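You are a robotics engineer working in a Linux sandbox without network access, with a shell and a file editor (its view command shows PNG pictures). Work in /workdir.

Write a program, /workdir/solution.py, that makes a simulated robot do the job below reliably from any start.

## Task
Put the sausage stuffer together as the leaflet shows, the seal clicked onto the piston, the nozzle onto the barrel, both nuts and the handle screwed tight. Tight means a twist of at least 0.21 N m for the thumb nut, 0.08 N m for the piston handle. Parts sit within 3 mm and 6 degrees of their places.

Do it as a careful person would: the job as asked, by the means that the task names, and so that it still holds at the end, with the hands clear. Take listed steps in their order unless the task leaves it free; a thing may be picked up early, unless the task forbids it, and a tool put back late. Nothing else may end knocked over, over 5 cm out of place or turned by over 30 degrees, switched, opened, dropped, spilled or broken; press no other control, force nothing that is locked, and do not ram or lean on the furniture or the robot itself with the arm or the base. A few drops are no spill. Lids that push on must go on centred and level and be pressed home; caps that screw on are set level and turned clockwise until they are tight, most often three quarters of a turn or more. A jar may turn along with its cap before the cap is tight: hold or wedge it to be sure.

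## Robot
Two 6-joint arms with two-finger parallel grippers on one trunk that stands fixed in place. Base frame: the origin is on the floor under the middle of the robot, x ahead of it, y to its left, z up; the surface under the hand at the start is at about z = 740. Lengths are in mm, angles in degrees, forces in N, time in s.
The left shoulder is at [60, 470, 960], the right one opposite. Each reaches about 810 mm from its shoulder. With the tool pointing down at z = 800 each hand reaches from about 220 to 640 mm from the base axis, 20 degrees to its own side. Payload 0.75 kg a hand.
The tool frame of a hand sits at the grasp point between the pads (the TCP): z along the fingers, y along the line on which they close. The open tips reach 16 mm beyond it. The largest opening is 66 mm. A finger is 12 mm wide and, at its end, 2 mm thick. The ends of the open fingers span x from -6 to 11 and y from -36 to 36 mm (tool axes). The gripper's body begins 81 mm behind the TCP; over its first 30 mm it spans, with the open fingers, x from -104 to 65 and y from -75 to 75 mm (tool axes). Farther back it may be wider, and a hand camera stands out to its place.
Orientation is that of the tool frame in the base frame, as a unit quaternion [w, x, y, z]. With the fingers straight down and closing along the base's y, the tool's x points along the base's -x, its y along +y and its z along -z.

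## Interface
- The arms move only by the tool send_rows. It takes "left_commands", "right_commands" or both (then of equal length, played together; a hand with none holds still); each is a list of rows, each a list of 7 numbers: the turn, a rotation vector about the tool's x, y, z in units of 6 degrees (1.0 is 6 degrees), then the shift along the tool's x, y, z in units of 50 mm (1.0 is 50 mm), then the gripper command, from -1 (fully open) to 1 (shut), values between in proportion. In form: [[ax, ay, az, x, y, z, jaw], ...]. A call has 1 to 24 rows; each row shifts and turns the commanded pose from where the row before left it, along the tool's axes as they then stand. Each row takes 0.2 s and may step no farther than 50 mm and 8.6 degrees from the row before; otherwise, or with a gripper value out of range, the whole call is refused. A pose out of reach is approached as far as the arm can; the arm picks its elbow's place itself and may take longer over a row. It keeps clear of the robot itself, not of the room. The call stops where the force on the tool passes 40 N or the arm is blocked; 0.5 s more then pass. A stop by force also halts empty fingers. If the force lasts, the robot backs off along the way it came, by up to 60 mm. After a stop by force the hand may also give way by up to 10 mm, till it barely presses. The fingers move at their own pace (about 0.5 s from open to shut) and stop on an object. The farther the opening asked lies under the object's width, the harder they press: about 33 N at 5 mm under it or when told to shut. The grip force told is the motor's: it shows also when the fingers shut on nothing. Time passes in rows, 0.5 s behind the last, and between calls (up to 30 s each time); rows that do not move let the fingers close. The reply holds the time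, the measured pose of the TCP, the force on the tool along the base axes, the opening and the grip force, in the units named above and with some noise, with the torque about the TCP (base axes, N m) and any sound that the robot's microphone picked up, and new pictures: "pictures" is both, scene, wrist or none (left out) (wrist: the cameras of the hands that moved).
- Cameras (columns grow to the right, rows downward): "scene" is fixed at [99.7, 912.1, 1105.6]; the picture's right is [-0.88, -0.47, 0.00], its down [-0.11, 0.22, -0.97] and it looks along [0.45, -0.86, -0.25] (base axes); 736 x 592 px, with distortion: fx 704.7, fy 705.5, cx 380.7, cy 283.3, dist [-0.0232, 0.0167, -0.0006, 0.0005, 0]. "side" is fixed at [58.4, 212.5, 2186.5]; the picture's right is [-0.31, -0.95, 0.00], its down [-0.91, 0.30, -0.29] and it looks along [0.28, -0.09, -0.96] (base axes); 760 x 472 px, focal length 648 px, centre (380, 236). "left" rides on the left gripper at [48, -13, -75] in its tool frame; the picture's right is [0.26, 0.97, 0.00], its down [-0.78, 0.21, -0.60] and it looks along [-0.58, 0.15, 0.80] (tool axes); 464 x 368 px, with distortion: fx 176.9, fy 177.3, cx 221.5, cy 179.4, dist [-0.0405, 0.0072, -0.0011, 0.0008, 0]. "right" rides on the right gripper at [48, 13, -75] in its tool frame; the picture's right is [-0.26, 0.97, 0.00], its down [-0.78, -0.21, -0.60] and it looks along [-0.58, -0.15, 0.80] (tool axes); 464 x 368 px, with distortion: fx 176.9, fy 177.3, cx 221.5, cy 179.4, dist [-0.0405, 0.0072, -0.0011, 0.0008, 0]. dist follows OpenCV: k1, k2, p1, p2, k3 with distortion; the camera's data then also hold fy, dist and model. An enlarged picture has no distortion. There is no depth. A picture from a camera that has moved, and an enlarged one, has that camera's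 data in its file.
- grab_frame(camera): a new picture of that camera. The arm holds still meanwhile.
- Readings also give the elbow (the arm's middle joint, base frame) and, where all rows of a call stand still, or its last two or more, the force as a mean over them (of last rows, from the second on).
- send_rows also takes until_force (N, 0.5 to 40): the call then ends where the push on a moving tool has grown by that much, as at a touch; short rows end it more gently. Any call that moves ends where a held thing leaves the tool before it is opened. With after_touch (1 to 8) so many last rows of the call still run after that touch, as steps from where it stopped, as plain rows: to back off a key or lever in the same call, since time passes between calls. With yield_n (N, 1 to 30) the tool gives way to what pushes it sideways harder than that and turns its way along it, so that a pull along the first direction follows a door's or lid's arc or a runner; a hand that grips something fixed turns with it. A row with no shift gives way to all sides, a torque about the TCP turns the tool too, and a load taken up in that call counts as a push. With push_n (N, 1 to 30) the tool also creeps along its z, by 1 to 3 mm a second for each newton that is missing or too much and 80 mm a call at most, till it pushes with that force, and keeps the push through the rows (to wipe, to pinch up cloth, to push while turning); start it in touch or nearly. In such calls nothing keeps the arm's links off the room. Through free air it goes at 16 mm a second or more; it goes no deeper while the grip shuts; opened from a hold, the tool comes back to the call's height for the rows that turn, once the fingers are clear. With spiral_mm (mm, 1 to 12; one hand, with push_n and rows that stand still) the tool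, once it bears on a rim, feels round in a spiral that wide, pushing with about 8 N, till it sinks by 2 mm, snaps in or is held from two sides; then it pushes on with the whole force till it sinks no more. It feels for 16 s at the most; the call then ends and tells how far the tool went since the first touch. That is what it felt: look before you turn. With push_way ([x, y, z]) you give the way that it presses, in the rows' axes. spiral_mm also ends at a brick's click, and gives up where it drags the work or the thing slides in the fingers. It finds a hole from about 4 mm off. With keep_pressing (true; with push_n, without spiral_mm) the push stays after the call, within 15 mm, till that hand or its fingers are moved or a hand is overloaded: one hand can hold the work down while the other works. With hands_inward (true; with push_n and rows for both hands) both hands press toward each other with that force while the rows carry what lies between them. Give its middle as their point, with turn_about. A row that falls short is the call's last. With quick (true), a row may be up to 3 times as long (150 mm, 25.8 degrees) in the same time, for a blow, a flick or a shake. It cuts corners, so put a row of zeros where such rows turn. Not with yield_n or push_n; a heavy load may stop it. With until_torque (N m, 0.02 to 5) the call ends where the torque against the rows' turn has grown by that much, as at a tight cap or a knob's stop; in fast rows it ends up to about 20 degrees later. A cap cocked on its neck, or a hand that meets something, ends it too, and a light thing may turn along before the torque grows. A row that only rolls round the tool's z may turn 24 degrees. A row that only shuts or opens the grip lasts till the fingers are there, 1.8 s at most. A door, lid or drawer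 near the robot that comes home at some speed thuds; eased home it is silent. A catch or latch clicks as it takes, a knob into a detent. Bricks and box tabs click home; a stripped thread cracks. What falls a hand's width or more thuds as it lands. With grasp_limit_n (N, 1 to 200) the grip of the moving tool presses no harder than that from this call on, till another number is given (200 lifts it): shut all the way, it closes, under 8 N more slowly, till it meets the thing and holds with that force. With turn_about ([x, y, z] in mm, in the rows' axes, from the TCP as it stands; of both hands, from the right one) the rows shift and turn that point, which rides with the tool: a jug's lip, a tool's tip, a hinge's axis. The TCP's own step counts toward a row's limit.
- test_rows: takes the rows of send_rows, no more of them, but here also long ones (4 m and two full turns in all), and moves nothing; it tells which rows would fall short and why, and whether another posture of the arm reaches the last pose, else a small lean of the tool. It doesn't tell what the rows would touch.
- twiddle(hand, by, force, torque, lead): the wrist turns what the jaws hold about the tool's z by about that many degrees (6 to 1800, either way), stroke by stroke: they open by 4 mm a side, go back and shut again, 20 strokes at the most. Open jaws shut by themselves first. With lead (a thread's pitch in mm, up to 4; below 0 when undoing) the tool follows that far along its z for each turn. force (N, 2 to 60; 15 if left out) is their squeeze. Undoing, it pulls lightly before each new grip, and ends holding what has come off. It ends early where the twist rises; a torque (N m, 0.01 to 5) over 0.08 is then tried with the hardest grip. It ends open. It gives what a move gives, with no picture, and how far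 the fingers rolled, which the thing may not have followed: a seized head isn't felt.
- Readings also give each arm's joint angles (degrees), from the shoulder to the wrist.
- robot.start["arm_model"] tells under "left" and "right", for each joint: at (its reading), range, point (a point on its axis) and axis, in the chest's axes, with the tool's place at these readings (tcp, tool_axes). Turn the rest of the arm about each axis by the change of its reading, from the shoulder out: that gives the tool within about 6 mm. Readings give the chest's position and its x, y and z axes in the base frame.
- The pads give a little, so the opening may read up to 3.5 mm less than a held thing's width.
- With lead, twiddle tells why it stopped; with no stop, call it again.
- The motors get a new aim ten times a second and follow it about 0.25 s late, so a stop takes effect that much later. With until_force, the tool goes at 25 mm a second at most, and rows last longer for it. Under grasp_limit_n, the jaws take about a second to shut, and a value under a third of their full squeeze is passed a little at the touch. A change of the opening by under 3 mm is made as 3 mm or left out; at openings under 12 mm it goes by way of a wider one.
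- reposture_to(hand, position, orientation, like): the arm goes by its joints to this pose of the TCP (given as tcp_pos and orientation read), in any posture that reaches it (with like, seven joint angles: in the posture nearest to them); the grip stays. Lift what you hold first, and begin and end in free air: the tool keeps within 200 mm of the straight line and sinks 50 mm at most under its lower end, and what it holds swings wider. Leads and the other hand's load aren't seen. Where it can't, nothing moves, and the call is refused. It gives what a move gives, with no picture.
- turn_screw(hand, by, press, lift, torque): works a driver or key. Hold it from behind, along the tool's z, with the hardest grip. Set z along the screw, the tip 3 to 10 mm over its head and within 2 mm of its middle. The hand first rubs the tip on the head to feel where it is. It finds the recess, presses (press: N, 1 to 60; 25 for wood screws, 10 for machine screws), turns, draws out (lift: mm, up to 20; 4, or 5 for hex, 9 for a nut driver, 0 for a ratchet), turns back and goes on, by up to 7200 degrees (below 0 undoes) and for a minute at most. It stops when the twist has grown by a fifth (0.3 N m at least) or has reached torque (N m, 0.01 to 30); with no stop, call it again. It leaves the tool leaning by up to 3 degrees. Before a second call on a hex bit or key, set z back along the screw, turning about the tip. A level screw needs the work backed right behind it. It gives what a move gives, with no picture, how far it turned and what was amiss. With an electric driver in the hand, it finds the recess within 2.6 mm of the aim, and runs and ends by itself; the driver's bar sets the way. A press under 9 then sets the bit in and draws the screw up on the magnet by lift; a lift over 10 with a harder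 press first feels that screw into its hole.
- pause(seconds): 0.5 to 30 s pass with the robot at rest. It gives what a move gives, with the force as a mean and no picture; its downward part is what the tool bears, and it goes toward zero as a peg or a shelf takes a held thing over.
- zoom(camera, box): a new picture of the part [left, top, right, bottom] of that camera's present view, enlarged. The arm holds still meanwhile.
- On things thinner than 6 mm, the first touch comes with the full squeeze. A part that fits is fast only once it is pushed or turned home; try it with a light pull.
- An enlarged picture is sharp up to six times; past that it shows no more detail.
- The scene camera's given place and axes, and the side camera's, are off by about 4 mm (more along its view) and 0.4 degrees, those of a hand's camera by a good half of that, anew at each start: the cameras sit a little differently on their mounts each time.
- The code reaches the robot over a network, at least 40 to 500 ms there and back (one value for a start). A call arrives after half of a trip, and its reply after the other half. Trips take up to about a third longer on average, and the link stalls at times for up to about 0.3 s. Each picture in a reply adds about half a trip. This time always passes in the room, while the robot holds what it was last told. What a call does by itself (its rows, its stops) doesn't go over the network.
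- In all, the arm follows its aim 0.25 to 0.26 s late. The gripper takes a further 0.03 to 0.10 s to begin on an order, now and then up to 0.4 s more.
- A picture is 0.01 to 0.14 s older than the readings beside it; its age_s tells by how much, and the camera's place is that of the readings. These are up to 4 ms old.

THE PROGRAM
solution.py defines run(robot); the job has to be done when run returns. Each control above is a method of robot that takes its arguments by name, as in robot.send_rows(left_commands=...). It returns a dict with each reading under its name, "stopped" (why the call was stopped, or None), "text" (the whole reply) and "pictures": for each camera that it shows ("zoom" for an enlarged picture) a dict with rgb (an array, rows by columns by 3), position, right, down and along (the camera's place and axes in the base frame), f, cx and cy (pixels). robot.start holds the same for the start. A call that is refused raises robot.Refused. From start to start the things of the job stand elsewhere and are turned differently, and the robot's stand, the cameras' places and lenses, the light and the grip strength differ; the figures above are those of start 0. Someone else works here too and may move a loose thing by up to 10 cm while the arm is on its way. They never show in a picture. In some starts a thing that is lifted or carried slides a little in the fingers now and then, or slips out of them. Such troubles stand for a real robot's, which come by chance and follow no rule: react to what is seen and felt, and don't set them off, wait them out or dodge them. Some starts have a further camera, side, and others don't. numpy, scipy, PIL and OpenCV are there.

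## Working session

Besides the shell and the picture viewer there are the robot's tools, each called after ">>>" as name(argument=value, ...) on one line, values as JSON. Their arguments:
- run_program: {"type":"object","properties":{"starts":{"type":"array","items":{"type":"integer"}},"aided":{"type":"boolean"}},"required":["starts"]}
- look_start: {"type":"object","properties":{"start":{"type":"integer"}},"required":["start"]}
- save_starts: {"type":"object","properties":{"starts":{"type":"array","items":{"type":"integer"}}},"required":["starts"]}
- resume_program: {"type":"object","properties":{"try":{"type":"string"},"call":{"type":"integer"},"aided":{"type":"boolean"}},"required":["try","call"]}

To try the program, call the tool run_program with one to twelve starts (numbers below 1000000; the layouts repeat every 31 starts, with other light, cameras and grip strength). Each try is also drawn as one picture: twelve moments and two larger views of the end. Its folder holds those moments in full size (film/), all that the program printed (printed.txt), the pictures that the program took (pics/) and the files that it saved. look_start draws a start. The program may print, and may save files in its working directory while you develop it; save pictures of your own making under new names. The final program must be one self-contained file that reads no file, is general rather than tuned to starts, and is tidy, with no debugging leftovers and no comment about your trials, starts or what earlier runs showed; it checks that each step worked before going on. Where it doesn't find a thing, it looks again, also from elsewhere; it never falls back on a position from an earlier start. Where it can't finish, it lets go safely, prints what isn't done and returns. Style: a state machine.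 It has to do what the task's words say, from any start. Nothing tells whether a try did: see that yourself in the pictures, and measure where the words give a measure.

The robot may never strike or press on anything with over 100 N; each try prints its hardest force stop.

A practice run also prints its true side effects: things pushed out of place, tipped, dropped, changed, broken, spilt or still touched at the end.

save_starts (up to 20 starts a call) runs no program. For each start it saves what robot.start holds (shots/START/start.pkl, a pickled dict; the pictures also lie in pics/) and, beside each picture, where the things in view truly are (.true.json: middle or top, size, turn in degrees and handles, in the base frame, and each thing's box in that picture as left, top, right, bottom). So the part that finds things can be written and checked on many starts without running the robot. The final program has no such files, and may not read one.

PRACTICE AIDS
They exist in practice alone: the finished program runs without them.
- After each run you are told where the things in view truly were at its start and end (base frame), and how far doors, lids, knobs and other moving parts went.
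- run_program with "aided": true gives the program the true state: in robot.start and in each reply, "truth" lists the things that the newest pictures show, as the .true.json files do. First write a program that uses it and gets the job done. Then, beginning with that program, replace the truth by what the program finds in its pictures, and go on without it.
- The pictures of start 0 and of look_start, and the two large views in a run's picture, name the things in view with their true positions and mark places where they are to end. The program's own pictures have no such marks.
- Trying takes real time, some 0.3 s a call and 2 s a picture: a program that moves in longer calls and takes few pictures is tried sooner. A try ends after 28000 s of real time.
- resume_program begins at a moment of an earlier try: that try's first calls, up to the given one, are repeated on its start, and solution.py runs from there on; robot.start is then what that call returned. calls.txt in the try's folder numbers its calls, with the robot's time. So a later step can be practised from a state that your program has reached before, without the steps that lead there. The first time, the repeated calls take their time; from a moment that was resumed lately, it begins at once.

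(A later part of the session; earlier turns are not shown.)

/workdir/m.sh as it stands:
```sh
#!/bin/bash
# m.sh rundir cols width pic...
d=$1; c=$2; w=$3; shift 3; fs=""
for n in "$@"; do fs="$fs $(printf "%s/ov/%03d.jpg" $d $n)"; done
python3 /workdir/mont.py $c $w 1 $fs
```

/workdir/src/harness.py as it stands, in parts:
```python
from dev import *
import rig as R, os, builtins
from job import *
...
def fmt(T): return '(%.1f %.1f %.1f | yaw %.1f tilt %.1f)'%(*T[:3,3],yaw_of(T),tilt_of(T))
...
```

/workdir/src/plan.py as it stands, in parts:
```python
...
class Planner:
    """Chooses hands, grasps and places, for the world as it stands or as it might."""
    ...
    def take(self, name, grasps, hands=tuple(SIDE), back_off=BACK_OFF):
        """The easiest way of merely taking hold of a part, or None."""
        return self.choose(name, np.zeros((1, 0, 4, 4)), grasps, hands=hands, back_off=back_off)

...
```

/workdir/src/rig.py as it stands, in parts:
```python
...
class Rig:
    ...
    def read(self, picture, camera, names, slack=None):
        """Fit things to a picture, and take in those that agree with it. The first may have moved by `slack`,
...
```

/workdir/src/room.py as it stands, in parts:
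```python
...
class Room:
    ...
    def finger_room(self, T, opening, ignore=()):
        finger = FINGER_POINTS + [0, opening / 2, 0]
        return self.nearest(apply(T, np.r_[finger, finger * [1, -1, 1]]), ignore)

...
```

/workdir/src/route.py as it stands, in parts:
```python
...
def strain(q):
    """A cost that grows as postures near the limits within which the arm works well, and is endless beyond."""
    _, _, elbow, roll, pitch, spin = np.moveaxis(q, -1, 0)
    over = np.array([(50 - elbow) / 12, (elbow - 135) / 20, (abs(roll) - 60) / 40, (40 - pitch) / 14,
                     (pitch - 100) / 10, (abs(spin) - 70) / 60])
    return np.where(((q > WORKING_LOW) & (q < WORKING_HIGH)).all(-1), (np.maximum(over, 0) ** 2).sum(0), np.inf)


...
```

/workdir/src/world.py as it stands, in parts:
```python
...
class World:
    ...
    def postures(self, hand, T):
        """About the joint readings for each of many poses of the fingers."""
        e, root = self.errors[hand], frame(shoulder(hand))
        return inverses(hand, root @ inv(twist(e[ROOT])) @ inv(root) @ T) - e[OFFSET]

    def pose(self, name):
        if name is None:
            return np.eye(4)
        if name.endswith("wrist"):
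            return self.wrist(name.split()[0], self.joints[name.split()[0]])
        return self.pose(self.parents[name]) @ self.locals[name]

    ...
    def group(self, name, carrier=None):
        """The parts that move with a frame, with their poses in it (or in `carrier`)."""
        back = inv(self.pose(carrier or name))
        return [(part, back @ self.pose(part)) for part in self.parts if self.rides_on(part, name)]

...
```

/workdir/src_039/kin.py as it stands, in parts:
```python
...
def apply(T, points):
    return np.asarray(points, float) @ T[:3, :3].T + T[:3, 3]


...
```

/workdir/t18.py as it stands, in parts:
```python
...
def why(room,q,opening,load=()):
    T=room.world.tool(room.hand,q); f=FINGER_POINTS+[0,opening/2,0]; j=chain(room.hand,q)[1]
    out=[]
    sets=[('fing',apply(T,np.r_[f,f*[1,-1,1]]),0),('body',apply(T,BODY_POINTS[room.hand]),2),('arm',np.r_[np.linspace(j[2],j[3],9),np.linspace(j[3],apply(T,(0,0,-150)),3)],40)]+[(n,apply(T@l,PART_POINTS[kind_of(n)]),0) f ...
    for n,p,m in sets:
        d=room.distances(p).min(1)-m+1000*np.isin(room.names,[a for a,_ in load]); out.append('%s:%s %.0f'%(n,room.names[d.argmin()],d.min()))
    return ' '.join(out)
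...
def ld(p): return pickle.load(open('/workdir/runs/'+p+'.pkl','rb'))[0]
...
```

>>> run_program(starts=[10,11,12,13,15,20,21,23,26,27,28,29])

```text
start 10: the program ran to its end; ended at 355 s after 222 calls; force stops 0; side effects: sp piston is still touched; picture: runs/040_start10/film.png
truly, at the start (base frame, mm): stuffer base middle [379.0, 87.0, 826.0], turned 14.0 degrees; stuffer barrel middle [491.0, 458.0, 799.0], turned -91.0 degrees; stuffer piston middle [431.0, -382.0, 836.0], turned -14.0 degrees; guide bridge middle [358.0, -300.0, 751.0], turned -94.0 degrees; sausage nozzle middle [367.0, 325.0, 764.0], turned -91.0 degrees; piston seal middle [460.0, -210.0, 750.0], turned -91.0 degrees; thumb nut middle [379.0, 479.0, 754.0], turned 149.0 degrees; thumb nut middle [293.0, -321.0, 754.0], turned 131.0 degrees; piston handle middle [268.0, -190.0, 759.0], turned -145.0 degrees; parts tray middle [373.0, -301.0, 745.0], turned -94.0 degrees; parts tray middle [426.0, 399.0, 752.0], turned -91.0 degrees; oregano shaker middle [645.0, -201.0, 786.0], turned -90.0 degrees; fennel shaker middle [645.0, -277.0, 786.0], turned -90.0 degrees
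truly, at the end (base frame, mm): stuffer base middle [295.0, 19.0, 826.0], turned 66.0 degrees; stuffer barrel middle [310.0, 12.0, 814.0], turned 67.0 degrees; stuffer piston middle [430.0, -383.0, 836.0], turned -14.0 degrees; guide bridge middle [358.0, -300.0, 751.0], turned -94.0 degrees; sausage nozzle middle [391.0, -22.0, 781.0], turned 67.0 degrees; piston seal middle [430.0, -383.0, 758.0], turned -78.0 degrees; thumb nut middle [379.0, 479.0, 754.0], turned 149.0 degrees; thumb nut middle [294.0, -321.0, 754.0], turned 131.0 degrees; piston handle middle [268.0, -190.0, 759.0], turned -145.0 degrees; parts tray middle [373.0, -301.0, 745.0], turned -94.0 degrees; parmesan shaker middle [645.0, -353.0, 786.0], turned -90.0 degrees; chili shaker middle [645.0, -429.0, 786.0], turned -90.0 degrees; fennel shaker middle [645.0, -277.0, 786.0], turned -90.0 degrees; parts tray middle [645.0, -315.0, 745.0], turned -90.0 degrees; oregano shaker middle [645.0, -201.0, 786.0], turned -90.0 degrees; parts tray middle [426.0, 399.0, 752.0], turned -91.0 degrees
SURVEY
BASE
BASE
BASE
BARREL
NOZZLE
SEAL
PISTON
trouble: name 'sys' is not defined
RECOVER
trouble: name 'sys' is not defined
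RECOVER
trouble: name 'sys' is not defined
RECOVER
trouble: name 'sys' is not defined
RECOVER
trouble: name 'sys' is not defined
RECOVER
trouble: name 'sys' is not defined
RECOVER
trouble: name 'sys' is not defined
RECOVER
not done: piston, bridge, first nut, second nut, handle

start 11: the program ran to its end; ended at 188 s after 132 calls; force stops 0; side effects: sp nozzle is still touched; picture: runs/040_start11/film.png
truly, at the start (base frame, mm): stuffer base middle [391.0, 51.0, 826.0], turned 139.0 degrees; stuffer barrel middle [453.0, 466.0, 799.0], turned -87.0 degrees; stuffer piston middle [474.0, -361.0, 836.0], turned -87.0 degrees; guide bridge middle [375.0, -270.0, 751.0], turned 86.0 degrees; sausage nozzle middle [339.0, 326.0, 764.0], turned -87.0 degrees; piston seal middle [467.0, -241.0, 750.0], turned -87.0 degrees; thumb nut middle [270.0, 406.0, 754.0], turned 91.0 degrees; thumb nut middle [302.0, -346.0, 754.0], turned 26.0 degrees; piston handle middle [243.0, -308.0, 759.0], turned -90.0 degrees; parts tray middle [386.0, -306.0, 745.0], turned -87.0 degrees; oregano shaker middle [645.0, -201.0, 786.0], turned -90.0 degrees; fennel shaker middle [645.0, -277.0, 786.0], turned -90.0 degrees; parts tray middle [393.0, 403.0, 752.0], turned -87.0 degrees; parmesan shaker middle [645.0, -353.0, 786.0], turned -90.0 degrees; parts tray middle [645.0, -315.0, 745.0], turned -90.0 degrees; checked napkin middle [711.0, 1.0, 764.0], its own corners [[616.0, -13.0, 741.0], [667.0, 84.0, 740.0], [750.0, 71.0, 741.0], [738.0, -130.0, 743.0]], 24% lying open
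truly, at the end (base frame, mm): stuffer base middle [328.0, 10.0, 826.0], turned 93.0 degrees; stuffer barrel middle [345.0, 12.0, 814.0], turned 92.0 degrees; stuffer piston middle [474.0, -361.0, 836.0], turned -87.0 degrees; guide bridge middle [375.0, -270.0, 751.0], turned 86.0 degrees; sausage nozzle middle [339.0, 326.0, 764.0], turned -87.0 degrees; piston seal middle [467.0, -241.0, 750.0], turned -87.0 degrees; thumb nut middle [270.0, 407.0, 754.0], turned 91.0 degrees; thumb nut middle [302.0, -346.0, 754.0], turned 26.0 degrees; piston handle middle [243.0, -308.0, 759.0], turned -90.0 degrees; parts tray middle [393.0, 404.0, 752.0], turned -87.0 degrees; leaflet middle [690.0, 407.0, 873.0], turned -95.0 degrees; parts tray middle [386.0, -306.0, 745.0], turned -87.0 degrees; chili shaker middle [645.0, -429.0, 786.0], turned -90.0 degrees
SURVEY
BASE
BASE
BARREL
NOZZLE
trouble: name 'sys' is not defined
RECOVER
trouble: name 'sys' is not defined
RECOVER
trouble: name 'sys' is not defined
RECOVER
trouble: name 'sys' is not defined
RECOVER
trouble: name 'sys' is not defined
RECOVER
trouble: name 'sys' is not defined
RECOVER
trouble: name 'sys' is not defined
RECOVER
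not done: nozzle, seal, piston, bridge, first nut, second nut, handle

start 12: the program ran to its end; ended at 238 s after 152 calls; force stops 0; side effects: sp seal is still touched; picture: runs/040_start12/film.png
truly, at the start (base frame, mm): stuffer base middle [420.0, 57.0, 826.0], turned 170.0 degrees; stuffer barrel middle [460.0, 447.0, 799.0], turned -99.0 degrees; stuffer piston middle [463.0, -317.0, 836.0], turned -176.0 degrees; guide bridge middle [384.0, -274.0, 751.0], turned -90.0 degrees; sausage nozzle middle [320.0, 332.0, 764.0], turned -99.0 degrees; piston seal middle [469.0, -196.0, 750.0], turned 65.0 degrees; thumb nut middle [254.0, 475.0, 754.0], turned 9.0 degrees; thumb nut middle [326.0, -182.0, 754.0], turned -1.0 degrees; piston handle middle [284.0, -267.0, 759.0], turned 93.0 degrees; parts tray middle [399.0, -274.0, 745.0], turned -90.0 degrees; parts tray middle [389.0, 398.0, 752.0], turned -99.0 degrees; oregano shaker middle [645.0, -201.0, 786.0], turned -90.0 degrees; fennel shaker middle [645.0, -277.0, 786.0], turned -90.0 degrees; leaflet middle [721.0, 356.0, 873.0], turned -86.0 degrees; parmesan shaker middle [645.0, -353.0, 786.0], turned -90.0 degrees; parts tray middle [645.0, -315.0, 745.0], turned -90.0 degrees
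truly, at the end (base frame, mm): stuffer base middle [334.0, -21.0, 826.0], turned -149.0 degrees; stuffer barrel middle [325.0, -7.0, 814.0], turned -149.0 degrees; stuffer piston middle [463.0, -317.0, 836.0], turned -176.0 degrees; guide bridge middle [384.0, -274.0, 751.0], turned -90.0 degrees; sausage nozzle middle [279.0, 68.0, 781.0], turned -149.0 degrees; piston seal middle [473.0, -196.0, 752.0], turned 70.0 degrees; thumb nut middle [254.0, 475.0, 754.0], turned 8.0 degrees; thumb nut middle [326.0, -181.0, 754.0], turned -1.0 degrees; piston handle middle [284.0, -267.0, 759.0], turned 93.0 degrees; parts tray middle [399.0, -274.0, 745.0], turned -90.0 degrees; oregano shaker middle [645.0, -201.0, 786.0], turned -90.0 degrees; fennel shaker middle [645.0, -277.0, 786.0], turned -90.0 degrees; parts tray middle [645.0, -315.0, 745.0], turned -90.0 degrees; parmesan shaker middle [645.0, -353.0, 786.0], turned -90.0 degrees; checked napkin middle [711.0, 1.0, 764.0], its own corners [[616.0, -13.0, 741.0], [667.0, 85.0, 740.0], [750.0, 71.0, 741.0], [738.0, -129.0, 743.0]], 24% lying open; chili shaker middle [645.0, -429.0, 786.0], turned -90.0 degrees
SURVEY
BASE
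BASE
BARREL
NOZZLE
SEAL
trouble: name 'sys' is not defined
RECOVER
trouble: name 'sys' is not defined
RECOVER
trouble: name 'sys' is not defined
RECOVER
trouble: name 'sys' is not defined
RECOVER
trouble: name 'sys' is not defined
RECOVER
trouble: name 'sys' is not defined
RECOVER
trouble: name 'sys' is not defined
RECOVER
not done: seal, piston, bridge, first nut, second nut, handle

start 13: the program ran to its end; ended at 102 s after 63 calls; force stops 0; side effects: sp barrel is still touched; picture: runs/040_start13/film.png
truly, at the start (base frame, mm): stuffer base middle [459.0, -98.0, 826.0], turned -92.0 degrees; stuffer barrel middle [510.0, 293.0, 799.0], turned -81.0 degrees; stuffer piston middle [518.0, -435.0, 836.0], turned -116.0 degrees; guide bridge middle [430.0, -412.0, 751.0], turned -90.0 degrees; sausage nozzle middle [410.0, 141.0, 764.0], turned -81.0 degrees; piston seal middle [518.0, -323.0, 750.0], turned 131.0 degrees; thumb nut middle [392.0, 251.0, 754.0], turned -64.0 degrees; thumb nut middle [300.0, -527.0, 754.0], turned -155.0 degrees; piston handle middle [309.0, -251.0, 755.0], turned -35.0 degrees; parts tray middle [445.0, -412.0, 745.0], turned -90.0 degrees; parts tray middle [456.0, 224.0, 752.0], turned -81.0 degrees; oregano shaker middle [695.0, -351.0, 786.0], turned -90.0 degrees; fennel shaker middle [695.0, -427.0, 786.0], turned -90.0 degrees
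truly, at the end (base frame, mm): stuffer base middle [404.0, -57.0, 826.0], turned -61.0 degrees; stuffer barrel middle [512.0, 293.0, 799.0], turned -80.0 degrees; stuffer piston middle [518.0, -435.0, 836.0], turned -116.0 degrees; guide bridge middle [430.0, -412.0, 751.0], turned -90.0 degrees; sausage nozzle middle [410.0, 141.0, 764.0], turned -81.0 degrees; piston seal middle [518.0, -323.0, 750.0], turned 131.0 degrees; thumb nut middle [392.0, 251.0, 754.0], turned -64.0 degrees; thumb nut middle [300.0, -527.0, 754.0], turned -155.0 degrees; piston handle middle [309.0, -251.0, 755.0], turned -35.0 degrees; parts tray middle [456.0, 224.0, 752.0], turned -81.0 degrees; leaflet middle [756.0, 203.0, 873.0], turned -92.0 degrees; parts tray middle [445.0, -412.0, 745.0], turned -90.0 degrees; fennel shaker middle [695.0, -427.0, 786.0], turned -90.0 degrees
SURVEY
BASE
BASE
BARREL
trouble: name 'sys' is not defined
RECOVER
trouble: name 'sys' is not defined
RECOVER
trouble: name 'sys' is not defined
RECOVER
trouble: name 'sys' is not defined
RECOVER
trouble: name 'sys' is not defined
RECOVER
trouble: name 'sys' is not defined
RECOVER
trouble: name 'sys' is not defined
RECOVER
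not done: barrel, nozzle, seal, piston, bridge, first nut, second nut, handle

start 15: the program ran to its end; ended at 424 s after 267 calls; force stops 0; side effects: sp piston is still touched; picture: runs/040_start15/film.png
truly, at the start (base frame, mm): stuffer base middle [519.0, 16.0, 826.0], turned 97.0 degrees; stuffer barrel middle [516.0, 373.0, 799.0], turned -89.0 degrees; stuffer piston middle [512.0, -404.0, 836.0], turned -86.0 degrees; guide bridge middle [408.0, -351.0, 751.0], turned -86.0 degrees; sausage nozzle middle [397.0, 236.0, 764.0], turned -89.0 degrees; piston seal middle [491.0, -290.0, 750.0], turned 89.0 degrees; thumb nut middle [394.0, 383.0, 754.0], turned -37.0 degrees; thumb nut middle [291.0, -427.0, 754.0], turned 15.0 degrees; piston handle middle [350.0, -330.0, 759.0], turned 92.0 degrees; parts tray middle [454.0, 312.0, 752.0], turned -89.0 degrees; parts tray middle [423.0, -350.0, 745.0], turned -86.0 degrees
truly, at the end (base frame, mm): stuffer base middle [334.0, -85.0, 826.0], turned 113.0 degrees; stuffer barrel middle [350.0, -79.0, 814.0], turned 114.0 degrees; stuffer piston middle [514.0, -404.0, 837.0], turned -86.0 degrees; guide bridge middle [408.0, -351.0, 751.0], turned -86.0 degrees; sausage nozzle middle [430.0, -41.0, 781.0], turned 117.0 degrees; piston seal middle [513.0, -404.0, 759.0], turned -106.0 degrees; thumb nut middle [394.0, 383.0, 754.0], turned -37.0 degrees; thumb nut middle [291.0, -427.0, 754.0], turned 15.0 degrees; piston handle middle [350.0, -330.0, 759.0], turned 92.0 degrees; parts tray middle [423.0, -350.0, 745.0], turned -86.0 degrees; parmesan shaker middle [695.0, -403.0, 786.0], turned -90.0 degrees; chili shaker middle [695.0, -479.0, 786.0], turned -90.0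 degrees; fennel shaker middle [695.0, -327.0, 786.0], turned -90.0 degrees; parts tray middle [695.0, -365.0, 745.0], turned -90.0 degrees; oregano shaker middle [695.0, -251.0, 786.0], turned -90.0 degrees; parts tray middle [454.0, 312.0, 752.0], turned -89.0 degrees
SURVEY
BASE
BASE
BASE
BARREL
NOZZLE
SEAL
PISTON
trouble: name 'sys' is not defined
RECOVER
trouble: name 'sys' is not defined
RECOVER
trouble: name 'sys' is not defined
RECOVER
trouble: name 'sys' is not defined
RECOVER
trouble: name 'sys' is not defined
RECOVER
trouble: name 'sys' is not defined
RECOVER
trouble: name 'sys' is not defined
RECOVER
not done: piston, bridge, first nut, second nut, handle

start 20: the program ran to its end; ended at 497 s after 298 calls; force stops 0; side effects: none; picture: runs/040_start20/film.png
truly, at the start (base frame, mm): stuffer base middle [514.0, 10.0, 826.0], turned -110.0 degrees; stuffer barrel middle [470.0, 455.0, 799.0], turned -104.0 degrees; stuffer piston middle [482.0, -349.0, 836.0], turned 59.0 degrees; guide bridge middle [397.0, -277.0, 751.0], turned -89.0 degrees; sausage nozzle middle [320.0, 353.0, 764.0], turned -104.0 degrees; piston seal middle [481.0, -200.0, 750.0], turned -55.0 degrees; thumb nut middle [462.0, 354.0, 754.0], turned -165.0 degrees; thumb nut middle [343.0, -103.0, 750.0], turned -140.0 degrees; piston handle middle [318.0, -345.0, 759.0], turned -120.0 degrees; parts tray middle [394.0, 411.0, 752.0], turned -104.0 degrees; parts tray middle [412.0, -276.0, 745.0], turned -89.0 degrees
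truly, at the end (base frame, mm): stuffer base middle [320.0, -2.0, 826.0], turned -143.0 degrees; stuffer barrel middle [310.0, 11.0, 814.0], turned -142.0 degrees; stuffer piston middle [320.0, -3.0, 855.0], turned -157.0 degrees; guide bridge middle [397.0, -277.0, 751.0], turned -89.0 degrees; sausage nozzle middle [256.0, 81.0, 781.0], turned -142.0 degrees; piston seal middle [320.0, -3.0, 777.0], turned 61.0 degrees; thumb nut middle [462.0, 354.0, 754.0], turned -165.0 degrees; thumb nut middle [343.0, -103.0, 750.0], turned -140.0 degrees; piston handle middle [318.0, -345.0, 759.0], turned -120.0 degrees; parts tray middle [412.0, -276.0, 745.0], turned -89.0 degrees; fennel shaker middle [645.0, -277.0, 786.0], turned -90.0 degrees; oregano shaker middle [645.0, -201.0, 786.0], turned -90.0 degrees; parmesan shaker middle [645.0, -353.0, 786.0], turned -90.0 degrees; parts tray middle [645.0, -315.0, 745.0], turned -90.0 degrees; chili shaker middle [645.0, -429.0, 786.0], turned -90.0 degrees; parts tray middle [394.0, 411.0, 752.0], turned -104.0 degrees
SURVEY
BASE
BASE
BASE
BARREL
NOZZLE
SEAL
PISTON
BRIDGE
trouble: the bridge can't be brought to its place
planning again: the bridge can't be brought to its place
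BASE
BRIDGE
trouble: the bridge can't be brought to its place
planning again: the bridge can't be brought to its place
RECOVER
BRIDGE
trouble: the bridge can't be brought to its place
planning again: the bridge can't be brought to its place
BASE
BRIDGE
trouble: the bridge can't be brought to its place
planning again: the bridge can't be brought to its place
RECOVER
BRIDGE
trouble: the bridge can't be brought to its place
planning again: the bridge can't be brought to its place
BASE
BRIDGE
trouble: the bridge can't be brought to its place
planning again: the bridge can't be brought to its place
RECOVER
BRIDGE
trouble: the bridge can't be brought to its place
planning again: the bridge can't be brought to its place
GIVE UP
not done: bridge, first nut, second nut, handle

start 21: the program ran to its end; ended at 193 s after 133 calls; force stops 0; side effects: none; picture: runs/040_start21/film.png
truly, at the start (base frame, mm): stuffer base middle [399.0, -129.0, 826.0], turned 160.0 degrees; stuffer barrel middle [421.0, 277.0, 799.0], turned -93.0 degrees; stuffer piston middle [422.0, -494.0, 836.0], turned 24.0 degrees; guide bridge middle [329.0, -450.0, 751.0], turned -93.0 degrees; sausage nozzle middle [293.0, 148.0, 764.0], turned -93.0 degrees; piston seal middle [417.0, -370.0, 750.0], turned 57.0 degrees; thumb nut middle [285.0, 337.0, 754.0], turned 44.0 degrees; thumb nut middle [244.0, -489.0, 754.0], turned -177.0 degrees; piston handle middle [271.0, -385.0, 759.0], turned -90.0 degrees; parts tray middle [371.0, -430.0, 745.0], turned -90.0 degrees; fennel shaker middle [595.0, -427.0, 786.0], turned -90.0 degrees; oregano shaker middle [595.0, -351.0, 786.0], turned -90.0 degrees; parts tray middle [355.0, 220.0, 752.0], turned -93.0 degrees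; parmesan shaker middle [595.0, -503.0, 786.0], turned -90.0 degrees; parts tray middle [595.0, -465.0, 745.0], turned -90.0 degrees; chili shaker middle [595.0, -579.0, 786.0], turned -90.0 degrees
truly, at the end (base frame, mm): stuffer base middle [343.0, -72.0, 826.0], turned 140.0 degrees; stuffer barrel middle [354.0, -59.0, 814.0], turned 140.0 degrees; stuffer piston middle [422.0, -494.0, 836.0], turned 24.0 degrees; guide bridge middle [329.0, -450.0, 751.0], turned -93.0 degrees; sausage nozzle middle [293.0, 148.0, 764.0], turned -93.0 degrees; piston seal middle [417.0, -370.0, 750.0], turned 57.0 degrees; thumb nut middle [285.0, 337.0, 754.0], turned 44.0 degrees; thumb nut middle [244.0, -489.0, 754.0], turned -177.0 degrees; piston handle middle [271.0, -385.0, 759.0], turned -90.0 degrees; parts tray middle [371.0, -430.0, 745.0], turned -90.0 degrees; fennel shaker middle [595.0, -427.0, 786.0], turned -90.0 degrees; parts tray middle [355.0, 220.0, 752.0], turned -93.0 degrees; oregano shaker middle [595.0, -351.0, 786.0], turned -90.0 degrees; parmesan shaker middle [595.0, -503.0, 786.0], turned -90.0 degrees; parts tray middle [595.0, -465.0, 745.0], turned -90.0 degrees; chili shaker middle [595.0, -579.0, 786.0], turned -90.0 degrees
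SURVEY
BASE
BASE
BARREL
NOZZLE
trouble: the nozzle can't be brought to its place
planning again: the nozzle can't be brought to its place
BASE
NOZZLE
trouble: the nozzle can't be brought to its place
planning again: the nozzle can't be brought to its place
RECOVER
NOZZLE
trouble: the nozzle can't be brought to its place
planning again: the nozzle can't be brought to its place
BASE
NOZZLE
trouble: the nozzle can't be brought to its place
planning again: the nozzle can't be brought to its place
RECOVER
NOZZLE
trouble: the nozzle can't be brought to its place
planning again: the nozzle can't be brought to its place
BASE
NOZZLE
trouble: the nozzle can't be brought to its place
planning again: the nozzle can't be brought to its place
RECOVER
NOZZLE
trouble: the nozzle can't be brought to its place
planning again: the nozzle can't be brought to its place
GIVE UP
not done: nozzle, seal, piston, bridge, first nut, second nut, handle

start 23: the program ran to its end; ended at 136 s after 87 calls; force stops 0; side effects: sp barrel is still touched; picture: runs/040_start23/film.png
truly, at the start (base frame, mm): stuffer base middle [438.0, 17.0, 826.0], turned 137.0 degrees; stuffer barrel middle [516.0, 376.0, 799.0], turned -102.0 degrees; stuffer piston middle [524.0, -344.0, 836.0], turned -88.0 degrees; guide bridge middle [433.0, -324.0, 751.0], turned -102.0 degrees; sausage nozzle middle [369.0, 270.0, 764.0], turned -102.0 degrees; piston seal middle [519.0, -224.0, 750.0], turned -88.0 degrees; thumb nut middle [307.0, 397.0, 754.0], turned 144.0 degrees; thumb nut middle [313.0, -330.0, 754.0], turned -3.0 degrees; piston handle middle [302.0, -183.0, 759.0], turned 127.0 degrees; parts tray middle [442.0, 331.0, 752.0], turned -102.0 degrees; parts tray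 middle [436.0, -288.0, 745.0], turned -88.0 degrees; oregano shaker middle [695.0, -251.0, 786.0], turned -90.0 degrees
truly, at the end (base frame, mm): stuffer base middle [379.0, -39.0, 826.0], turned 144.0 degrees; stuffer barrel middle [520.0, 377.0, 799.0], turned -105.0 degrees; stuffer piston middle [524.0, -344.0, 836.0], turned -88.0 degrees; guide bridge middle [433.0, -324.0, 751.0], turned -102.0 degrees; sausage nozzle middle [369.0, 270.0, 764.0], turned -102.0 degrees; piston seal middle [519.0, -224.0, 750.0], turned -88.0 degrees; thumb nut middle [307.0, 397.0, 754.0], turned 144.0 degrees; thumb nut middle [313.0, -330.0, 754.0], turned -3.0 degrees; piston handle middle [302.0, -183.0, 759.0], turned 127.0 degrees; parts tray middle [442.0, 331.0, 752.0], turned -102.0 degrees; leaflet middle [803.0, 304.0, 873.0], turned -82.0 degrees; parts tray middle [436.0, -288.0, 745.0], turned -88.0 degrees; checked napkin middle [761.0, -49.0, 764.0], its own corners [[666.0, -63.0, 741.0], [717.0, 34.0, 740.0], [800.0, 21.0, 741.0], [788.0, -180.0, 743.0]], 24% lying open
SURVEY
BASE
BASE
BASE
BARREL
trouble: name 'sys' is not defined
RECOVER
trouble: name 'sys' is not defined
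RECOVER
trouble: name 'sys' is not defined
RECOVER
trouble: name 'sys' is not defined
RECOVER
trouble: name 'sys' is not defined
RECOVER
trouble: name 'sys' is not defined
RECOVER
trouble: name 'sys' is not defined
RECOVER
not done: barrel, nozzle, seal, piston, bridge, first nut, second nut, handle

start 26: the program ran to its end; ended at 278 s after 194 calls; force stops 0; side effects: sp seal is still touched; picture: runs/040_start26/film.png
truly, at the start (base frame, mm): stuffer base middle [460.0, -103.0, 826.0], turned -53.0 degrees; stuffer barrel middle [452.0, 299.0, 799.0], turned -86.0 degrees; stuffer piston middle [459.0, -469.0, 836.0], turned 6.0 degrees; guide bridge middle [371.0, -440.0, 751.0], turned -94.0 degrees; sausage nozzle middle [340.0, 156.0, 764.0], turned -86.0 degrees; piston seal middle [466.0, -364.0, 750.0], turned 130.0 degrees; thumb nut middle [366.0, 216.0, 754.0], turned -17.0 degrees; thumb nut middle [301.0, -229.0, 750.0], turned 52.0 degrees; piston handle middle [315.0, -423.0, 759.0], turned 92.0 degrees; parts tray middle [393.0, 235.0, 752.0], turned -86.0 degrees; parts tray middle [386.0, -441.0, 745.0], turned -94.0 degrees; oregano shaker middle [645.0, -351.0, 786.0], turned -90.0 degrees; fennel shaker middle [645.0, -427.0, 786.0], turned -90.0 degrees; parmesan shaker middle [645.0, -503.0, 786.0], turned -90.0 degrees; parts tray middle [645.0, -465.0, 745.0], turned -90.0 degrees; chili shaker middle [645.0, -579.0, 786.0], turned -90.0 degrees
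truly, at the end (base frame, mm): stuffer base middle [383.0, -58.0, 826.0], turned -63.0 degrees; stuffer barrel middle [368.0, -65.0, 814.0], turned -64.0 degrees; stuffer piston middle [459.0, -469.0, 836.0], turned 6.0 degrees; guide bridge middle [371.0, -440.0, 751.0], turned -94.0 degrees; sausage nozzle middle [289.0, -105.0, 781.0], turned -63.0 degrees; piston seal middle [467.0, -368.0, 752.0], turned 135.0 degrees; thumb nut middle [366.0, 216.0, 754.0], turned -17.0 degrees; thumb nut middle [301.0, -229.0, 750.0], turned 52.0 degrees; piston handle middle [315.0, -423.0, 759.0], turned 92.0 degrees; parts tray middle [386.0, -441.0, 745.0], turned -94.0 degrees; oregano shaker middle [645.0, -351.0, 786.0], turned -90.0 degrees; fennel shaker middle [645.0, -427.0, 786.0], turned -90.0 degrees; parts tray middle [645.0, -465.0, 745.0], turned -90.0 degrees; parmesan shaker middle [645.0, -503.0, 786.0], turned -90.0 degrees; chili shaker middle [645.0, -579.0, 786.0], turned -90.0 degrees; checked napkin middle [711.0, -149.0, 764.0], its own corners [[616.0, -163.0, 741.0], [667.0, -66.0, 740.0], [750.0, -79.0, 741.0], [738.0, -280.0, 743.0]], 24% lying open
SURVEY
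BASE
BASE
BASE
BASE
BARREL
NOZZLE
SEAL
trouble: name 'sys' is not defined
RECOVER
trouble: name 'sys' is not defined
RECOVER
trouble: name 'sys' is not defined
RECOVER
trouble: name 'sys' is not defined
RECOVER
trouble: name 'sys' is not defined
RECOVER
trouble: name 'sys' is not defined
RECOVER
trouble: name 'sys' is not defined
RECOVER
not done: seal, piston, bridge, first nut, second nut, handle

start 27: the program ran to its end; ended at 213 s after 154 calls; force stops 0; side effects: sp seal is still touched; picture: runs/040_start27/film.png
truly, at the start (base frame, mm): stuffer base middle [396.0, -147.0, 826.0], turned -33.0 degrees; stuffer barrel middle [412.0, 224.0, 799.0], turned -92.0 degrees; stuffer piston middle [429.0, -534.0, 836.0], turned 170.0 degrees; guide bridge middle [317.0, -448.0, 751.0], turned -85.0 degrees; sausage nozzle middle [287.0, 93.0, 764.0], turned -92.0 degrees; piston seal middle [395.0, -356.0, 750.0], turned 165.0 degrees; thumb nut middle [266.0, 224.0, 754.0], turned -177.0 degrees; thumb nut middle [271.0, -566.0, 754.0], turned -69.0 degrees; piston handle middle [262.0, -417.0, 759.0], turned -86.0 degrees; parts tray middle [347.0, 166.0, 752.0], turned -92.0 degrees; parts tray middle [332.0, -447.0, 745.0], turned -85.0 degrees; leaflet middle [701.0, 142.0, 873.0], turned -91.0 degrees; checked napkin middle [661.0, -199.0, 764.0], its own corners [[566.0, -213.0, 741.0], [617.0, -116.0, 740.0], [700.0, -129.0, 741.0], [688.0, -330.0, 743.0]], 24% lying open; oregano shaker middle [595.0, -401.0, 786.0], turned -90.0 degrees; fennel shaker middle [595.0, -477.0, 786.0], turned -90.0 degrees
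truly, at the end (base frame, mm): stuffer base middle [302.0, -77.0, 826.0], turned -21.0 degrees; stuffer barrel middle [297.0, -92.0, 814.0], turned -20.0 degrees; stuffer piston middle [429.0, -534.0, 836.0], turned 169.0 degrees; guide bridge middle [317.0, -448.0, 751.0], turned -85.0 degrees; sausage nozzle middle [267.0, -175.0, 780.0], turned -20.0 degrees; piston seal middle [396.0, -359.0, 751.0], turned 171.0 degrees; thumb nut middle [266.0, 224.0, 754.0], turned -177.0 degrees; thumb nut middle [272.0, -566.0, 754.0], turned -69.0 degrees; piston handle middle [262.0, -417.0, 759.0], turned -86.0 degrees; parts tray middle [332.0, -447.0, 745.0], turned -85.0 degrees; oregano shaker middle [595.0, -401.0, 786.0], turned -90.0 degrees; fennel shaker middle [595.0, -477.0, 786.0], turned -90.0 degrees; parts tray middle [595.0, -515.0, 745.0], turned -90.0 degrees; parmesan shaker middle [595.0, -553.0, 786.0], turned -90.0 degrees; checked napkin middle [661.0, -199.0, 764.0], its own corners [[566.0, -213.0, 741.0], [617.0, -116.0, 740.0], [700.0, -129.0, 741.0], [688.0, -330.0, 743.0]], 24% lying open; chili shaker middle [595.0, -629.0, 786.0], turned -90.0 degrees
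SURVEY
BASE
BASE
BARREL
NOZZLE
SEAL
trouble: name 'sys' is not defined
RECOVER
trouble: name 'sys' is not defined
RECOVER
trouble: name 'sys' is not defined
RECOVER
trouble: name 'sys' is not defined
RECOVER
trouble: name 'sys' is not defined
RECOVER
trouble: name 'sys' is not defined
RECOVER
trouble: name 'sys' is not defined
RECOVER
not done: seal, piston, bridge, first nut, second nut, handle

start 28: the program ran to its end; ended at 281 s after 185 calls; force stops 0; side effects: sp seal is still touched; picture: runs/040_start28/film.png
truly, at the start (base frame, mm): stuffer base middle [430.0, 83.0, 826.0], turned 156.0 degrees; stuffer barrel middle [511.0, 509.0, 799.0], turned -94.0 degrees; stuffer piston middle [537.0, -298.0, 836.0], turned -97.0 degrees; guide bridge middle [451.0, -229.0, 751.0], turned -86.0 degrees; sausage nozzle middle [381.0, 382.0, 764.0], turned -94.0 degrees; piston seal middle [530.0, -151.0, 750.0], turned -67.0 degrees; thumb nut middle [301.0, 416.0, 754.0], turned -10.0 degrees; thumb nut middle [327.0, -245.0, 754.0], turned 95.0 degrees; piston handle middle [351.0, -133.0, 759.0], turned -164.0 degrees; parts tray middle [444.0, 453.0, 752.0], turned -94.0 degrees; parts tray middle [466.0, -228.0, 745.0], turned -86.0 degrees; leaflet middle [803.0, 395.0, 873.0], turned -86.0 degrees; oregano shaker middle [695.0, -151.0, 786.0], turned -90.0 degrees; fennel shaker middle [695.0, -227.0, 786.0], turned -90.0 degrees
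truly, at the end (base frame, mm): stuffer base middle [385.0, 30.0, 826.0], turned 114.0 degrees; stuffer barrel middle [400.0, 37.0, 814.0], turned 114.0 degrees; stuffer piston middle [537.0, -298.0, 836.0], turned -97.0 degrees; guide bridge middle [451.0, -229.0, 751.0], turned -86.0 degrees; sausage nozzle middle [480.0, 73.0, 781.0], turned 114.0 degrees; piston seal middle [531.0, -147.0, 751.0], turned -58.0 degrees; thumb nut middle [301.0, 416.0, 754.0], turned -10.0 degrees; thumb nut middle [327.0, -245.0, 754.0], turned 95.0 degrees; piston handle middle [351.0, -133.0, 759.0], turned -164.0 degrees; parts tray middle [466.0, -228.0, 745.0], turned -86.0 degrees; oregano shaker middle [695.0, -151.0, 786.0], turned -90.0 degrees; fennel shaker middle [695.0, -227.0, 786.0], turned -90.0 degrees; parts tray middle [695.0, -265.0, 745.0], turned -90.0 degrees; parmesan shaker middle [695.0, -303.0, 786.0], turned -90.0 degrees; chili shaker middle [695.0, -379.0, 786.0], turned -90.0 degrees; checked napkin middle [761.0, 51.0, 764.0], its own corners [[666.0, 37.0, 741.0], [717.0, 134.0, 740.0], [800.0, 121.0, 741.0], [788.0, -80.0, 743.0]], 24% lying open
SURVEY
BASE
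BASE
BARREL
NOZZLE
SEAL
trouble: name 'sys' is not defined
RECOVER
trouble: name 'sys' is not defined
RECOVER
trouble: name 'sys' is not defined
RECOVER
trouble: name 'sys' is not defined
RECOVER
trouble: name 'sys' is not defined
RECOVER
trouble: name 'sys' is not defined
RECOVER
trouble: name 'sys' is not defined
RECOVER
not done: seal, piston, bridge, first nut, second nut, handle

start 29: the program ran to its end; ended at 443 s after 304 calls; force stops 0; side effects: none; picture: runs/040_start29/film.png
truly, at the start (base frame, mm): stuffer base middle [510.0, -179.0, 826.0], turned 101.0 degrees; stuffer barrel middle [558.0, 172.0, 799.0], turned -90.0 degrees; stuffer piston middle [587.0, -505.0, 836.0], turned 8.0 degrees; guide bridge middle [484.0, -496.0, 751.0], turned -82.0 degrees; sausage nozzle middle [437.0, 37.0, 764.0], turned -90.0 degrees; piston seal middle [550.0, -415.0, 750.0], turned 103.0 degrees; thumb nut middle [384.0, 264.0, 751.0], turned -89.0 degrees; thumb nut middle [377.0, -484.0, 754.0], turned 83.0 degrees; piston handle middle [324.0, -344.0, 755.0], turned -78.0 degrees; parts tray middle [495.0, 112.0, 752.0], turned -90.0 degrees; parts tray middle [498.0, -493.0, 745.0], turned -82.0 degrees
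truly, at the end (base frame, mm): stuffer base middle [424.0, -138.0, 826.0], turned -179.0 degrees; stuffer barrel middle [513.0, 120.0, 799.0], turned -107.0 degrees; stuffer piston middle [587.0, -505.0, 836.0], turned 8.0 degrees; guide bridge middle [484.0, -496.0, 751.0], turned -82.0 degrees; sausage nozzle middle [437.0, 37.0, 764.0], turned -90.0 degrees; piston seal middle [550.0, -415.0, 750.0], turned 103.0 degrees; thumb nut middle [384.0, 264.0, 751.0], turned -89.0 degrees; thumb nut middle [377.0, -484.0, 754.0], turned 83.0 degrees; piston handle middle [324.0, -344.0, 755.0], turned -78.0 degrees; parts tray middle [495.0, 112.0, 752.0], turned -90.0 degrees; leaflet middle [798.0, 78.0, 873.0], turned -90.0 degrees; parts tray middle [498.0, -493.0, 745.0], turned -82.0 degrees
SURVEY
BASE
BASE
BASE
BASE
BARREL
trouble: the fingers did not close on the barrel
RECOVER
BASE
BASE
BARREL
trouble: the fingers did not close on the barrel
RECOVER
BASE
BARREL
trouble: the fingers did not close on the barrel
RECOVER
BASE
BARREL
trouble: the fingers did not close on the barrel
RECOVER
BASE
BARREL
trouble: the fingers did not close on the barrel
RECOVER
BASE
BARREL
trouble: the fingers did not close on the barrel
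RECOVER
BASE
BARREL
trouble: the fingers did not close on the barrel
GIVE UP
not done: barrel, nozzle, seal, piston, bridge, first nut, second nut, handle
```

```bash
cd /workdir; sed -i 's/^import rig as R, os, builtins/import rig as R, os, builtins, sys/' src/harness.py; grep -v "^  pic" runs/040_start29/log.txt | cut -c1-190 | sed -n 1,200p | grep -v "facing\|SAVED" | head -40; grep -A8 "REACH barrel" runs/040_start29/log.txt | cut -c1-160 | head -30
```

```text
DROPS {'bridge': 0.7477905685275414, 'first nut': 0.33092134075741575}
STATE SURVEY clock 0 real 0
STATE BASE clock 51 real 104
 REACH base right cost 2.0 lean 50 (515.8 -181.4 740.0 | yaw 10.8 tilt 0.1) to (475.2 -239.7 740.0 | yaw 51.1 tilt 0.0) call 36
  gripped tool (496.1 -104.1 806.1 | yaw -34.4 tilt 130.4) open 15.6 F [-2.8 -2.8  0.4] M [ 0.18 -0.08  0.12] call 48
 DRAGGED (463.1 -227.9 740.0 | yaw 52.4 tilt 0.1) planned (475.2 -239.7 740.0 | yaw 51.1 tilt 0.0)
STATE BASE clock 81 real 152
 REACH base right cost 0.4 lean 50 (463.1 -227.9 740.0 | yaw 52.4 tilt 0.1) to (450.0 -205.2 740.0 | yaw 46.1 tilt 0.0) call 54
  gripped tool (404.5 -189.0 806.1 | yaw 97.5 tilt 129.8) open 15.6 F [1.9 2.7 0. ] M [ 0.03  0.04 -0.09] call 66
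 DRAGGED (455.2 -211.3 740.0 | yaw 49.5 tilt 0.0) planned (450.0 -205.2 740.0 | yaw 46.1 tilt 0.0)
STATE BASE clock 114 real 197
 REACH base right cost 0.4 lean 50 (455.2 -211.3 740.0 | yaw 49.5 tilt 0.0) to (437.3 -137.2 740.0 | yaw 87.9 tilt 0.0) call 72
  gripped tool (511.3 -266.0 806.2 | yaw 79.5 tilt 130.3) open 15.6 F [-0.1 -0.5  0.1] M [0.11 0.04 0.08] call 84
 DRAGGED (451.7 -145.8 739.8 | yaw 83.7 tilt 0.2) planned (437.3 -137.2 740.0 | yaw 87.9 tilt 0.0)
STATE BASE clock 144 real 239
STATE BARREL clock 144 real 242
 REACH barrel left cost 9.0 lean 45 (572.7 179.2 744.0 | yaw 178.3 tilt 0.1) to (451.7 -145.8 758.8 | yaw 83.7 tilt 0.2) call 90
TROUBLE BARREL Trouble('the fingers did not close on the barrel') call 106
   at run > go > fit_barrel > bring > fetch > take > reach_for
STATE RECOVER clock 173 real 273
 RECOVERED BASE barrel(576.7 180.8 744.1 | yaw 179.0 tilt 0.1); first nut(385.4 268.2 740.4 | yaw 1.5 tilt 8.0)
STATE BASE clock 182 real 299
 REACH base right cost 0.3 lean 50 (451.7 -146.4 739.8 | yaw 83.7 tilt 0.2) to (430.0 -134.3 740.0 | yaw 90.7 tilt 0.0) call 119
  gripped tool (528.3 -159.7 805.9 | yaw 114.2 tilt 130.1) open 15.6 F [5.5 1.8 0. ] M [0.01 0.17 0.11] call 132
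 DRAGGED (426.2 -132.1 739.8 | yaw 91.1 tilt 0.1) planned (430.0 -134.3 740.0 | yaw 90.7 tilt 0.0)
STATE BASE clock 213 real 338
STATE BARREL clock 213 real 342
 REACH barrel left cost 5.8 lean 45 (576.4 181.1 744.1 | yaw 179.0 tilt 0.1) to (426.2 -132.1 758.8 | yaw 91.1 tilt 0.1) call 138
TROUBLE BARREL Trouble('the fingers did not close on the barrel') call 151
   at run > go > fit_barrel > bring > fetch > take > reach_for
STATE RECOVER clock 238 real 370
 RECOVERED BASE barrel(575.4 179.3 744.0 | yaw -179.1 tilt 0.1); first nut(385.1 268.3 740.3 | yaw 1.5 tilt 8.0)
STATE BASE clock 247 real 391
STATE BARREL clock 247 real 395
 REACH barrel left cost 5.7 lean 45 (575.4 179.3 744.0 | yaw -179.1 tilt 0.1) to (426.2 -132.2 758.8 | yaw 91.1 tilt 0.1) call 164
TROUBLE BARREL Trouble('the fingers did not close on the barrel') call 174
   at run > go > fit_barrel > bring > fetch > take > reach_for
STATE RECOVER clock 266 real 415
 RECOVERED BASE barrel(574.3 177.8 744.3 | yaw -179.3 tilt 0.2); first nut(385.9 269.4 740.4 | yaw 1.2 tilt 8.0)
STATE BASE clock 281 real 442
 REACH barrel left cost 9.0 lean 45 (572.7 179.2 744.0 | yaw 178.3 tilt 0.1) to (451.7 -145.8 758.8 | yaw 83.7 tilt 0.2) call 90
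  pic 66 left f=372: barrel* 0.65 n416 s2.7 w7 -5.4 -4.6 3.7 -0.1 0.3 0.9
  pic 67 left f=310: barrel 0.70 n352 s0.8 w3 0.4 -0.1 -0.5 -0.0 -0.1 -0.0
  pic 68 left f=336: barrel 0.76 n386 s1.3 w3 0.3 -0.2 -0.3 0.0 -0.1 -0.0
TROUBLE BARREL Trouble('the fingers did not close on the barrel') call 106
   at run > go > fit_barrel > bring > fetch > take > reach_for
SAVED 106 at call 106
STATE RECOVER clock 173 real 273
  pic 69 scene f=3024: base 0.86 n1197 s0.8 w1 -4.1 1.5 2.4 -0.0 -0.0 0.0
--
 REACH barrel left cost 5.8 lean 45 (576.4 181.1 744.1 | yaw 179.0 tilt 0.1) to (426.2 -132.1 758.8 | yaw 91.1 tilt 0.1) call 138
  pic 83 left f=356: barrel 0.67 n361 s1.3 w3 -0.3 -0.8 0.1 0.1 -0.1 0.3
  pic 84 left f=285: barrel 0.73 n320 s0.9 w2 -0.0 -0.4 0.0 0.0 -0.0 0.1
  pic 85 left f=304: barrel 0.78 n344 s0.7 w2 -0.3 -0.2 -0.4 0.1 0.0 0.0
TROUBLE BARREL Trouble('the fingers did not close on the barrel') call 151
   at run > go > fit_barrel > bring > fetch > take > reach_for
SAVED 151 at call 151
STATE RECOVER clock 238 real 370
  pic 86 scene f=2949: base 0.83 n1162 s0.4 w1 -2.1 0.9 1.3 -0.0 0.0 0.0
--
 REACH barrel left cost 5.7 lean 45 (575.4 179.3 744.0 | yaw -179.1 tilt 0.1) to (426.2 -132.2 758.8 | yaw 91.1 tilt 0.1) call 164
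  pic 95 left f=356: barrel 0.68 n363 s0.7 w3 0.1 -0.2 0.0 0.1 -0.1 0.1
  pic 96 left f=286: barrel 0.74 n320 s0.5 w2 -0.2 -0.0 -0.2 0.1 0.0 -0.0
  pic 97 left f=304: barrel 0.79 n341 s1.4 w2 -0.1 -0.4 -0.1 0.0 0.1 -0.0
TROUBLE BARREL Trouble('the fingers did not close on the barrel') call 174
   at run > go > fit_barrel > bring > fetch > take > reach_for
SAVED 174 at call 174
STATE RECOVER clock 266 real 415
  pic 98 scene f=2949: base 0.83 n1166 s0.2 w1 -1.3 0.6 0.8 -0.0 -0.0 0.0
--
```

```bash
cd /workdir; for s in 20 21; do grep -v "^  pic" runs/040_start$s/log.txt | cut -c1-190 | grep "STATE\|DRAGGED\|REACH\|SAVED" | head -28; done
```

```text
SAVED 0 at call 0
STATE SURVEY clock 0 real 0
SAVED 42 at call 42
STATE BASE clock 65 real 136
 REACH base left cost 5.3 lean 50 (516.2 7.5 740.0 | yaw 159.6 tilt 0.1) to (474.0 105.8 740.0 | yaw 99.8 tilt 0.0) call 42
 DRAGGED (458.8 93.2 740.1 | yaw 98.6 tilt 0.1) planned (474.0 105.8 740.0 | yaw 99.8 tilt 0.0)
SAVED 67 at call 67
STATE BASE clock 122 real 227
 REACH base right cost 0.4 lean 50 (458.8 93.2 740.1 | yaw 98.6 tilt 0.1) to (320.0 -4.0 740.0 | yaw 123.4 tilt 0.0) call 67
 DRAGGED (321.1 -2.8 740.0 | yaw 127.0 tilt 0.1) planned (320.0 -4.0 740.0 | yaw 123.4 tilt 0.0)
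SAVED 87 at call 87
STATE BASE clock 170 real 298
SAVED 87 at call 87
STATE BARREL clock 170 real 310
 REACH barrel left cost 0.0 lean 0 (489.1 450.9 743.2 | yaw 166.3 tilt 0.4) to (321.1 -2.8 759.0 | yaw 127.0 tilt 0.1) call 87
SAVED 126 at call 126
STATE NOZZLE clock 227 real 400
 REACH nozzle left cost 1.1 lean 15 (371.6 340.9 764.0 | yaw 166.0 tilt 0.1) to (288.2 41.0 780.9 | yaw 127.5 tilt 29.9) call 126
SAVED 165 at call 165
STATE SEAL clock 278 real 487
 REACH seal right cost 3.1 lean 44 (481.3 -200.9 744.0 | yaw -0.2 tilt 0.0) to (481.4 -350.2 761.0 | yaw -30.0 tilt 0.1) call 165
SAVED 229 at call 229
STATE PISTON clock 358 real 612
 REACH piston right cost 0.2 lean 20 (482.1 -350.6 744.1 | yaw -30.9 tilt 0.1) to (321.5 -2.7 762.9 | yaw 7.5 tilt 0.1) call 229
SAVED 265 at call 265
STATE BRIDGE clock 405 real 681
SAVED 265 at call 265
STATE BASE clock 405 real 682
SAVED 0 at call 0
STATE SURVEY clock 0 real 0
SAVED 43 at call 43
STATE BASE clock 68 real 149
 REACH base left cost 0.3 lean 50 (404.5 -131.6 740.0 | yaw 69.5 tilt 0.0) to (348.8 -72.9 740.0 | yaw 52.6 tilt 0.0) call 43
 DRAGGED (342.8 -71.5 740.0 | yaw 50.3 tilt 0.0) planned (348.8 -72.9 740.0 | yaw 52.6 tilt 0.0)
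SAVED 62 at call 62
STATE BASE clock 102 real 209
SAVED 62 at call 62
STATE BARREL clock 102 real 219
 REACH barrel left cost 0.3 lean 15 (436.6 276.0 744.0 | yaw 176.1 tilt 0.1) to (342.8 -71.5 759.0 | yaw 50.3 tilt 0.0) call 62
SAVED 101 at call 101
STATE NOZZLE clock 152 real 308
SAVED 101 at call 101
STATE BASE clock 152 real 308
SAVED 101 at call 101
STATE NOZZLE clock 152 real 314
SAVED 101 at call 101
STATE RECOVER clock 152 real 314
SAVED 113 at call 113
STATE NOZZLE clock 168 real 338
SAVED 113 at call 113
STATE BASE clock 168 real 338
SAVED 113 at call 113
STATE NOZZLE clock 168 real 345
SAVED 113 at call 113
STATE RECOVER clock 168 real 345
SAVED 123 at call 123
```

```bash
cd /workdir; cat > t28.py <<'E'
exec(open('/workdir/t18.py').read().split("if __name__")[0])
for p,n in (('040_start20/state_265','bridge'),('040_start21/state_101','nozzle')):
    j=ld(p); W=j.world; P=Planner(W); print(p)
    for m in W.parts: print('  ',m,fmt(W.pose(m)))
    at=W.pose(n); grp=[a for a,_ in W.group(n)]
    for h in SIDE:
        res=[]
        for g in GRASPS[n]:
            T=at@g.pose; q=W.postures(h,T)
            if np.isfinite(strain(q)):
                cl=[P.rooms[h].finger_room(T,w,grp) for w in np.arange(g.width,g.opening,6)]
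                res.append((round(min(cl),1),why(P.rooms[h],q,g.opening),round(apply(T,GRIPPER_CORNERS)[:,2].min())))
        print(h,len(res),sorted(res)[::-1][:4])
    print('take',P.take(n,GRASPS[n]) is not None)
E
python3 t28.py; grep -n "call 10[0-9] " runs/040_start29/log.txt | cut -c1-200; ./m.sh runs/040_start29 3 464 66 67 68
```

```text
040_start20/state_265
   base (321.1 -2.8 740.1 | yaw 127.2 tilt 0.1)
   left tray (400.2 408.8 740.1 | yaw 166.0 tilt 0.3)
   barrel (321.5 -2.8 758.9 | yaw 127.6 tilt 0.1)
   first nut (464.1 353.6 744.0 | yaw 45.2 tilt 0.0)
   nozzle (287.8 40.9 780.9 | yaw 127.6 tilt 15.0)
   right tray (411.9 -277.9 740.0 | yaw -179.3 tilt 0.1)
   piston (321.0 -3.3 762.4 | yaw 112.9 tilt 0.1)
   bridge (580.1 -258.8 744.0 | yaw 10.6 tilt 30.5)
   seal (321.0 -3.2 770.4 | yaw 112.9 tilt 0.1)
   handle (318.7 -345.3 743.9 | yaw 59.7 tilt 0.0)
   second nut (344.4 -103.4 740.0 | yaw 9.5 tilt 0.0)
left 0 []
right 0 []
take False
040_start21/state_101
   base (343.2 -71.6 739.9 | yaw 50.3 tilt 0.0)
   left tray (378.4 218.8 740.0 | yaw 177.5 tilt 0.4)
   nozzle (341.6 147.0 764.0 | yaw 177.5 tilt 0.2)
   first nut (283.7 336.9 743.9 | yaw 13.3 tilt 0.1)
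   barrel (343.3 -72.1 759.0 | yaw 50.3 tilt 0.1)
   right tray (377.4 -430.1 740.0 | yaw -179.7 tilt 0.1)
   piston (425.7 -493.3 744.0 | yaw -5.4 tilt 0.1)
   bridge (332.8 -450.1 744.0 | yaw -3.0 tilt 0.1)
   seal (420.0 -369.3 744.0 | yaw 2.3 tilt 0.2)
   handle (274.2 -385.1 744.0 | yaw 90.2 tilt 0.0)
   second nut (246.8 -490.0 744.0 | yaw 32.7 tilt 0.0)
left 93 [(-1.6, 'fing:cradle 6 body:nozzle 58 arm:nozzle 100', 756), (-1.7, 'fing:cradle 6 body:nozzle 60 arm:nozzle 99', 756), (-2.0, 'fing:cradle 6 body:nozzle 60 arm:nozzle 99', 755), (-2.2, 'fing:table 5 body:robot 47 arm:robot 100', 751)]
right 16 [(-2.2, 'fing:cradle -2 body:base 38 arm:base 13', 751), (-2.6, 'fing:cradle -1 body:robot 10 arm:base 16', 755), (-2.8, 'fing:cradle -1 body:base 42 arm:base 16', 755), (-3.0, 'fing:cradle -2 body:robot -68 arm:robot -17', 749)]
take False
```

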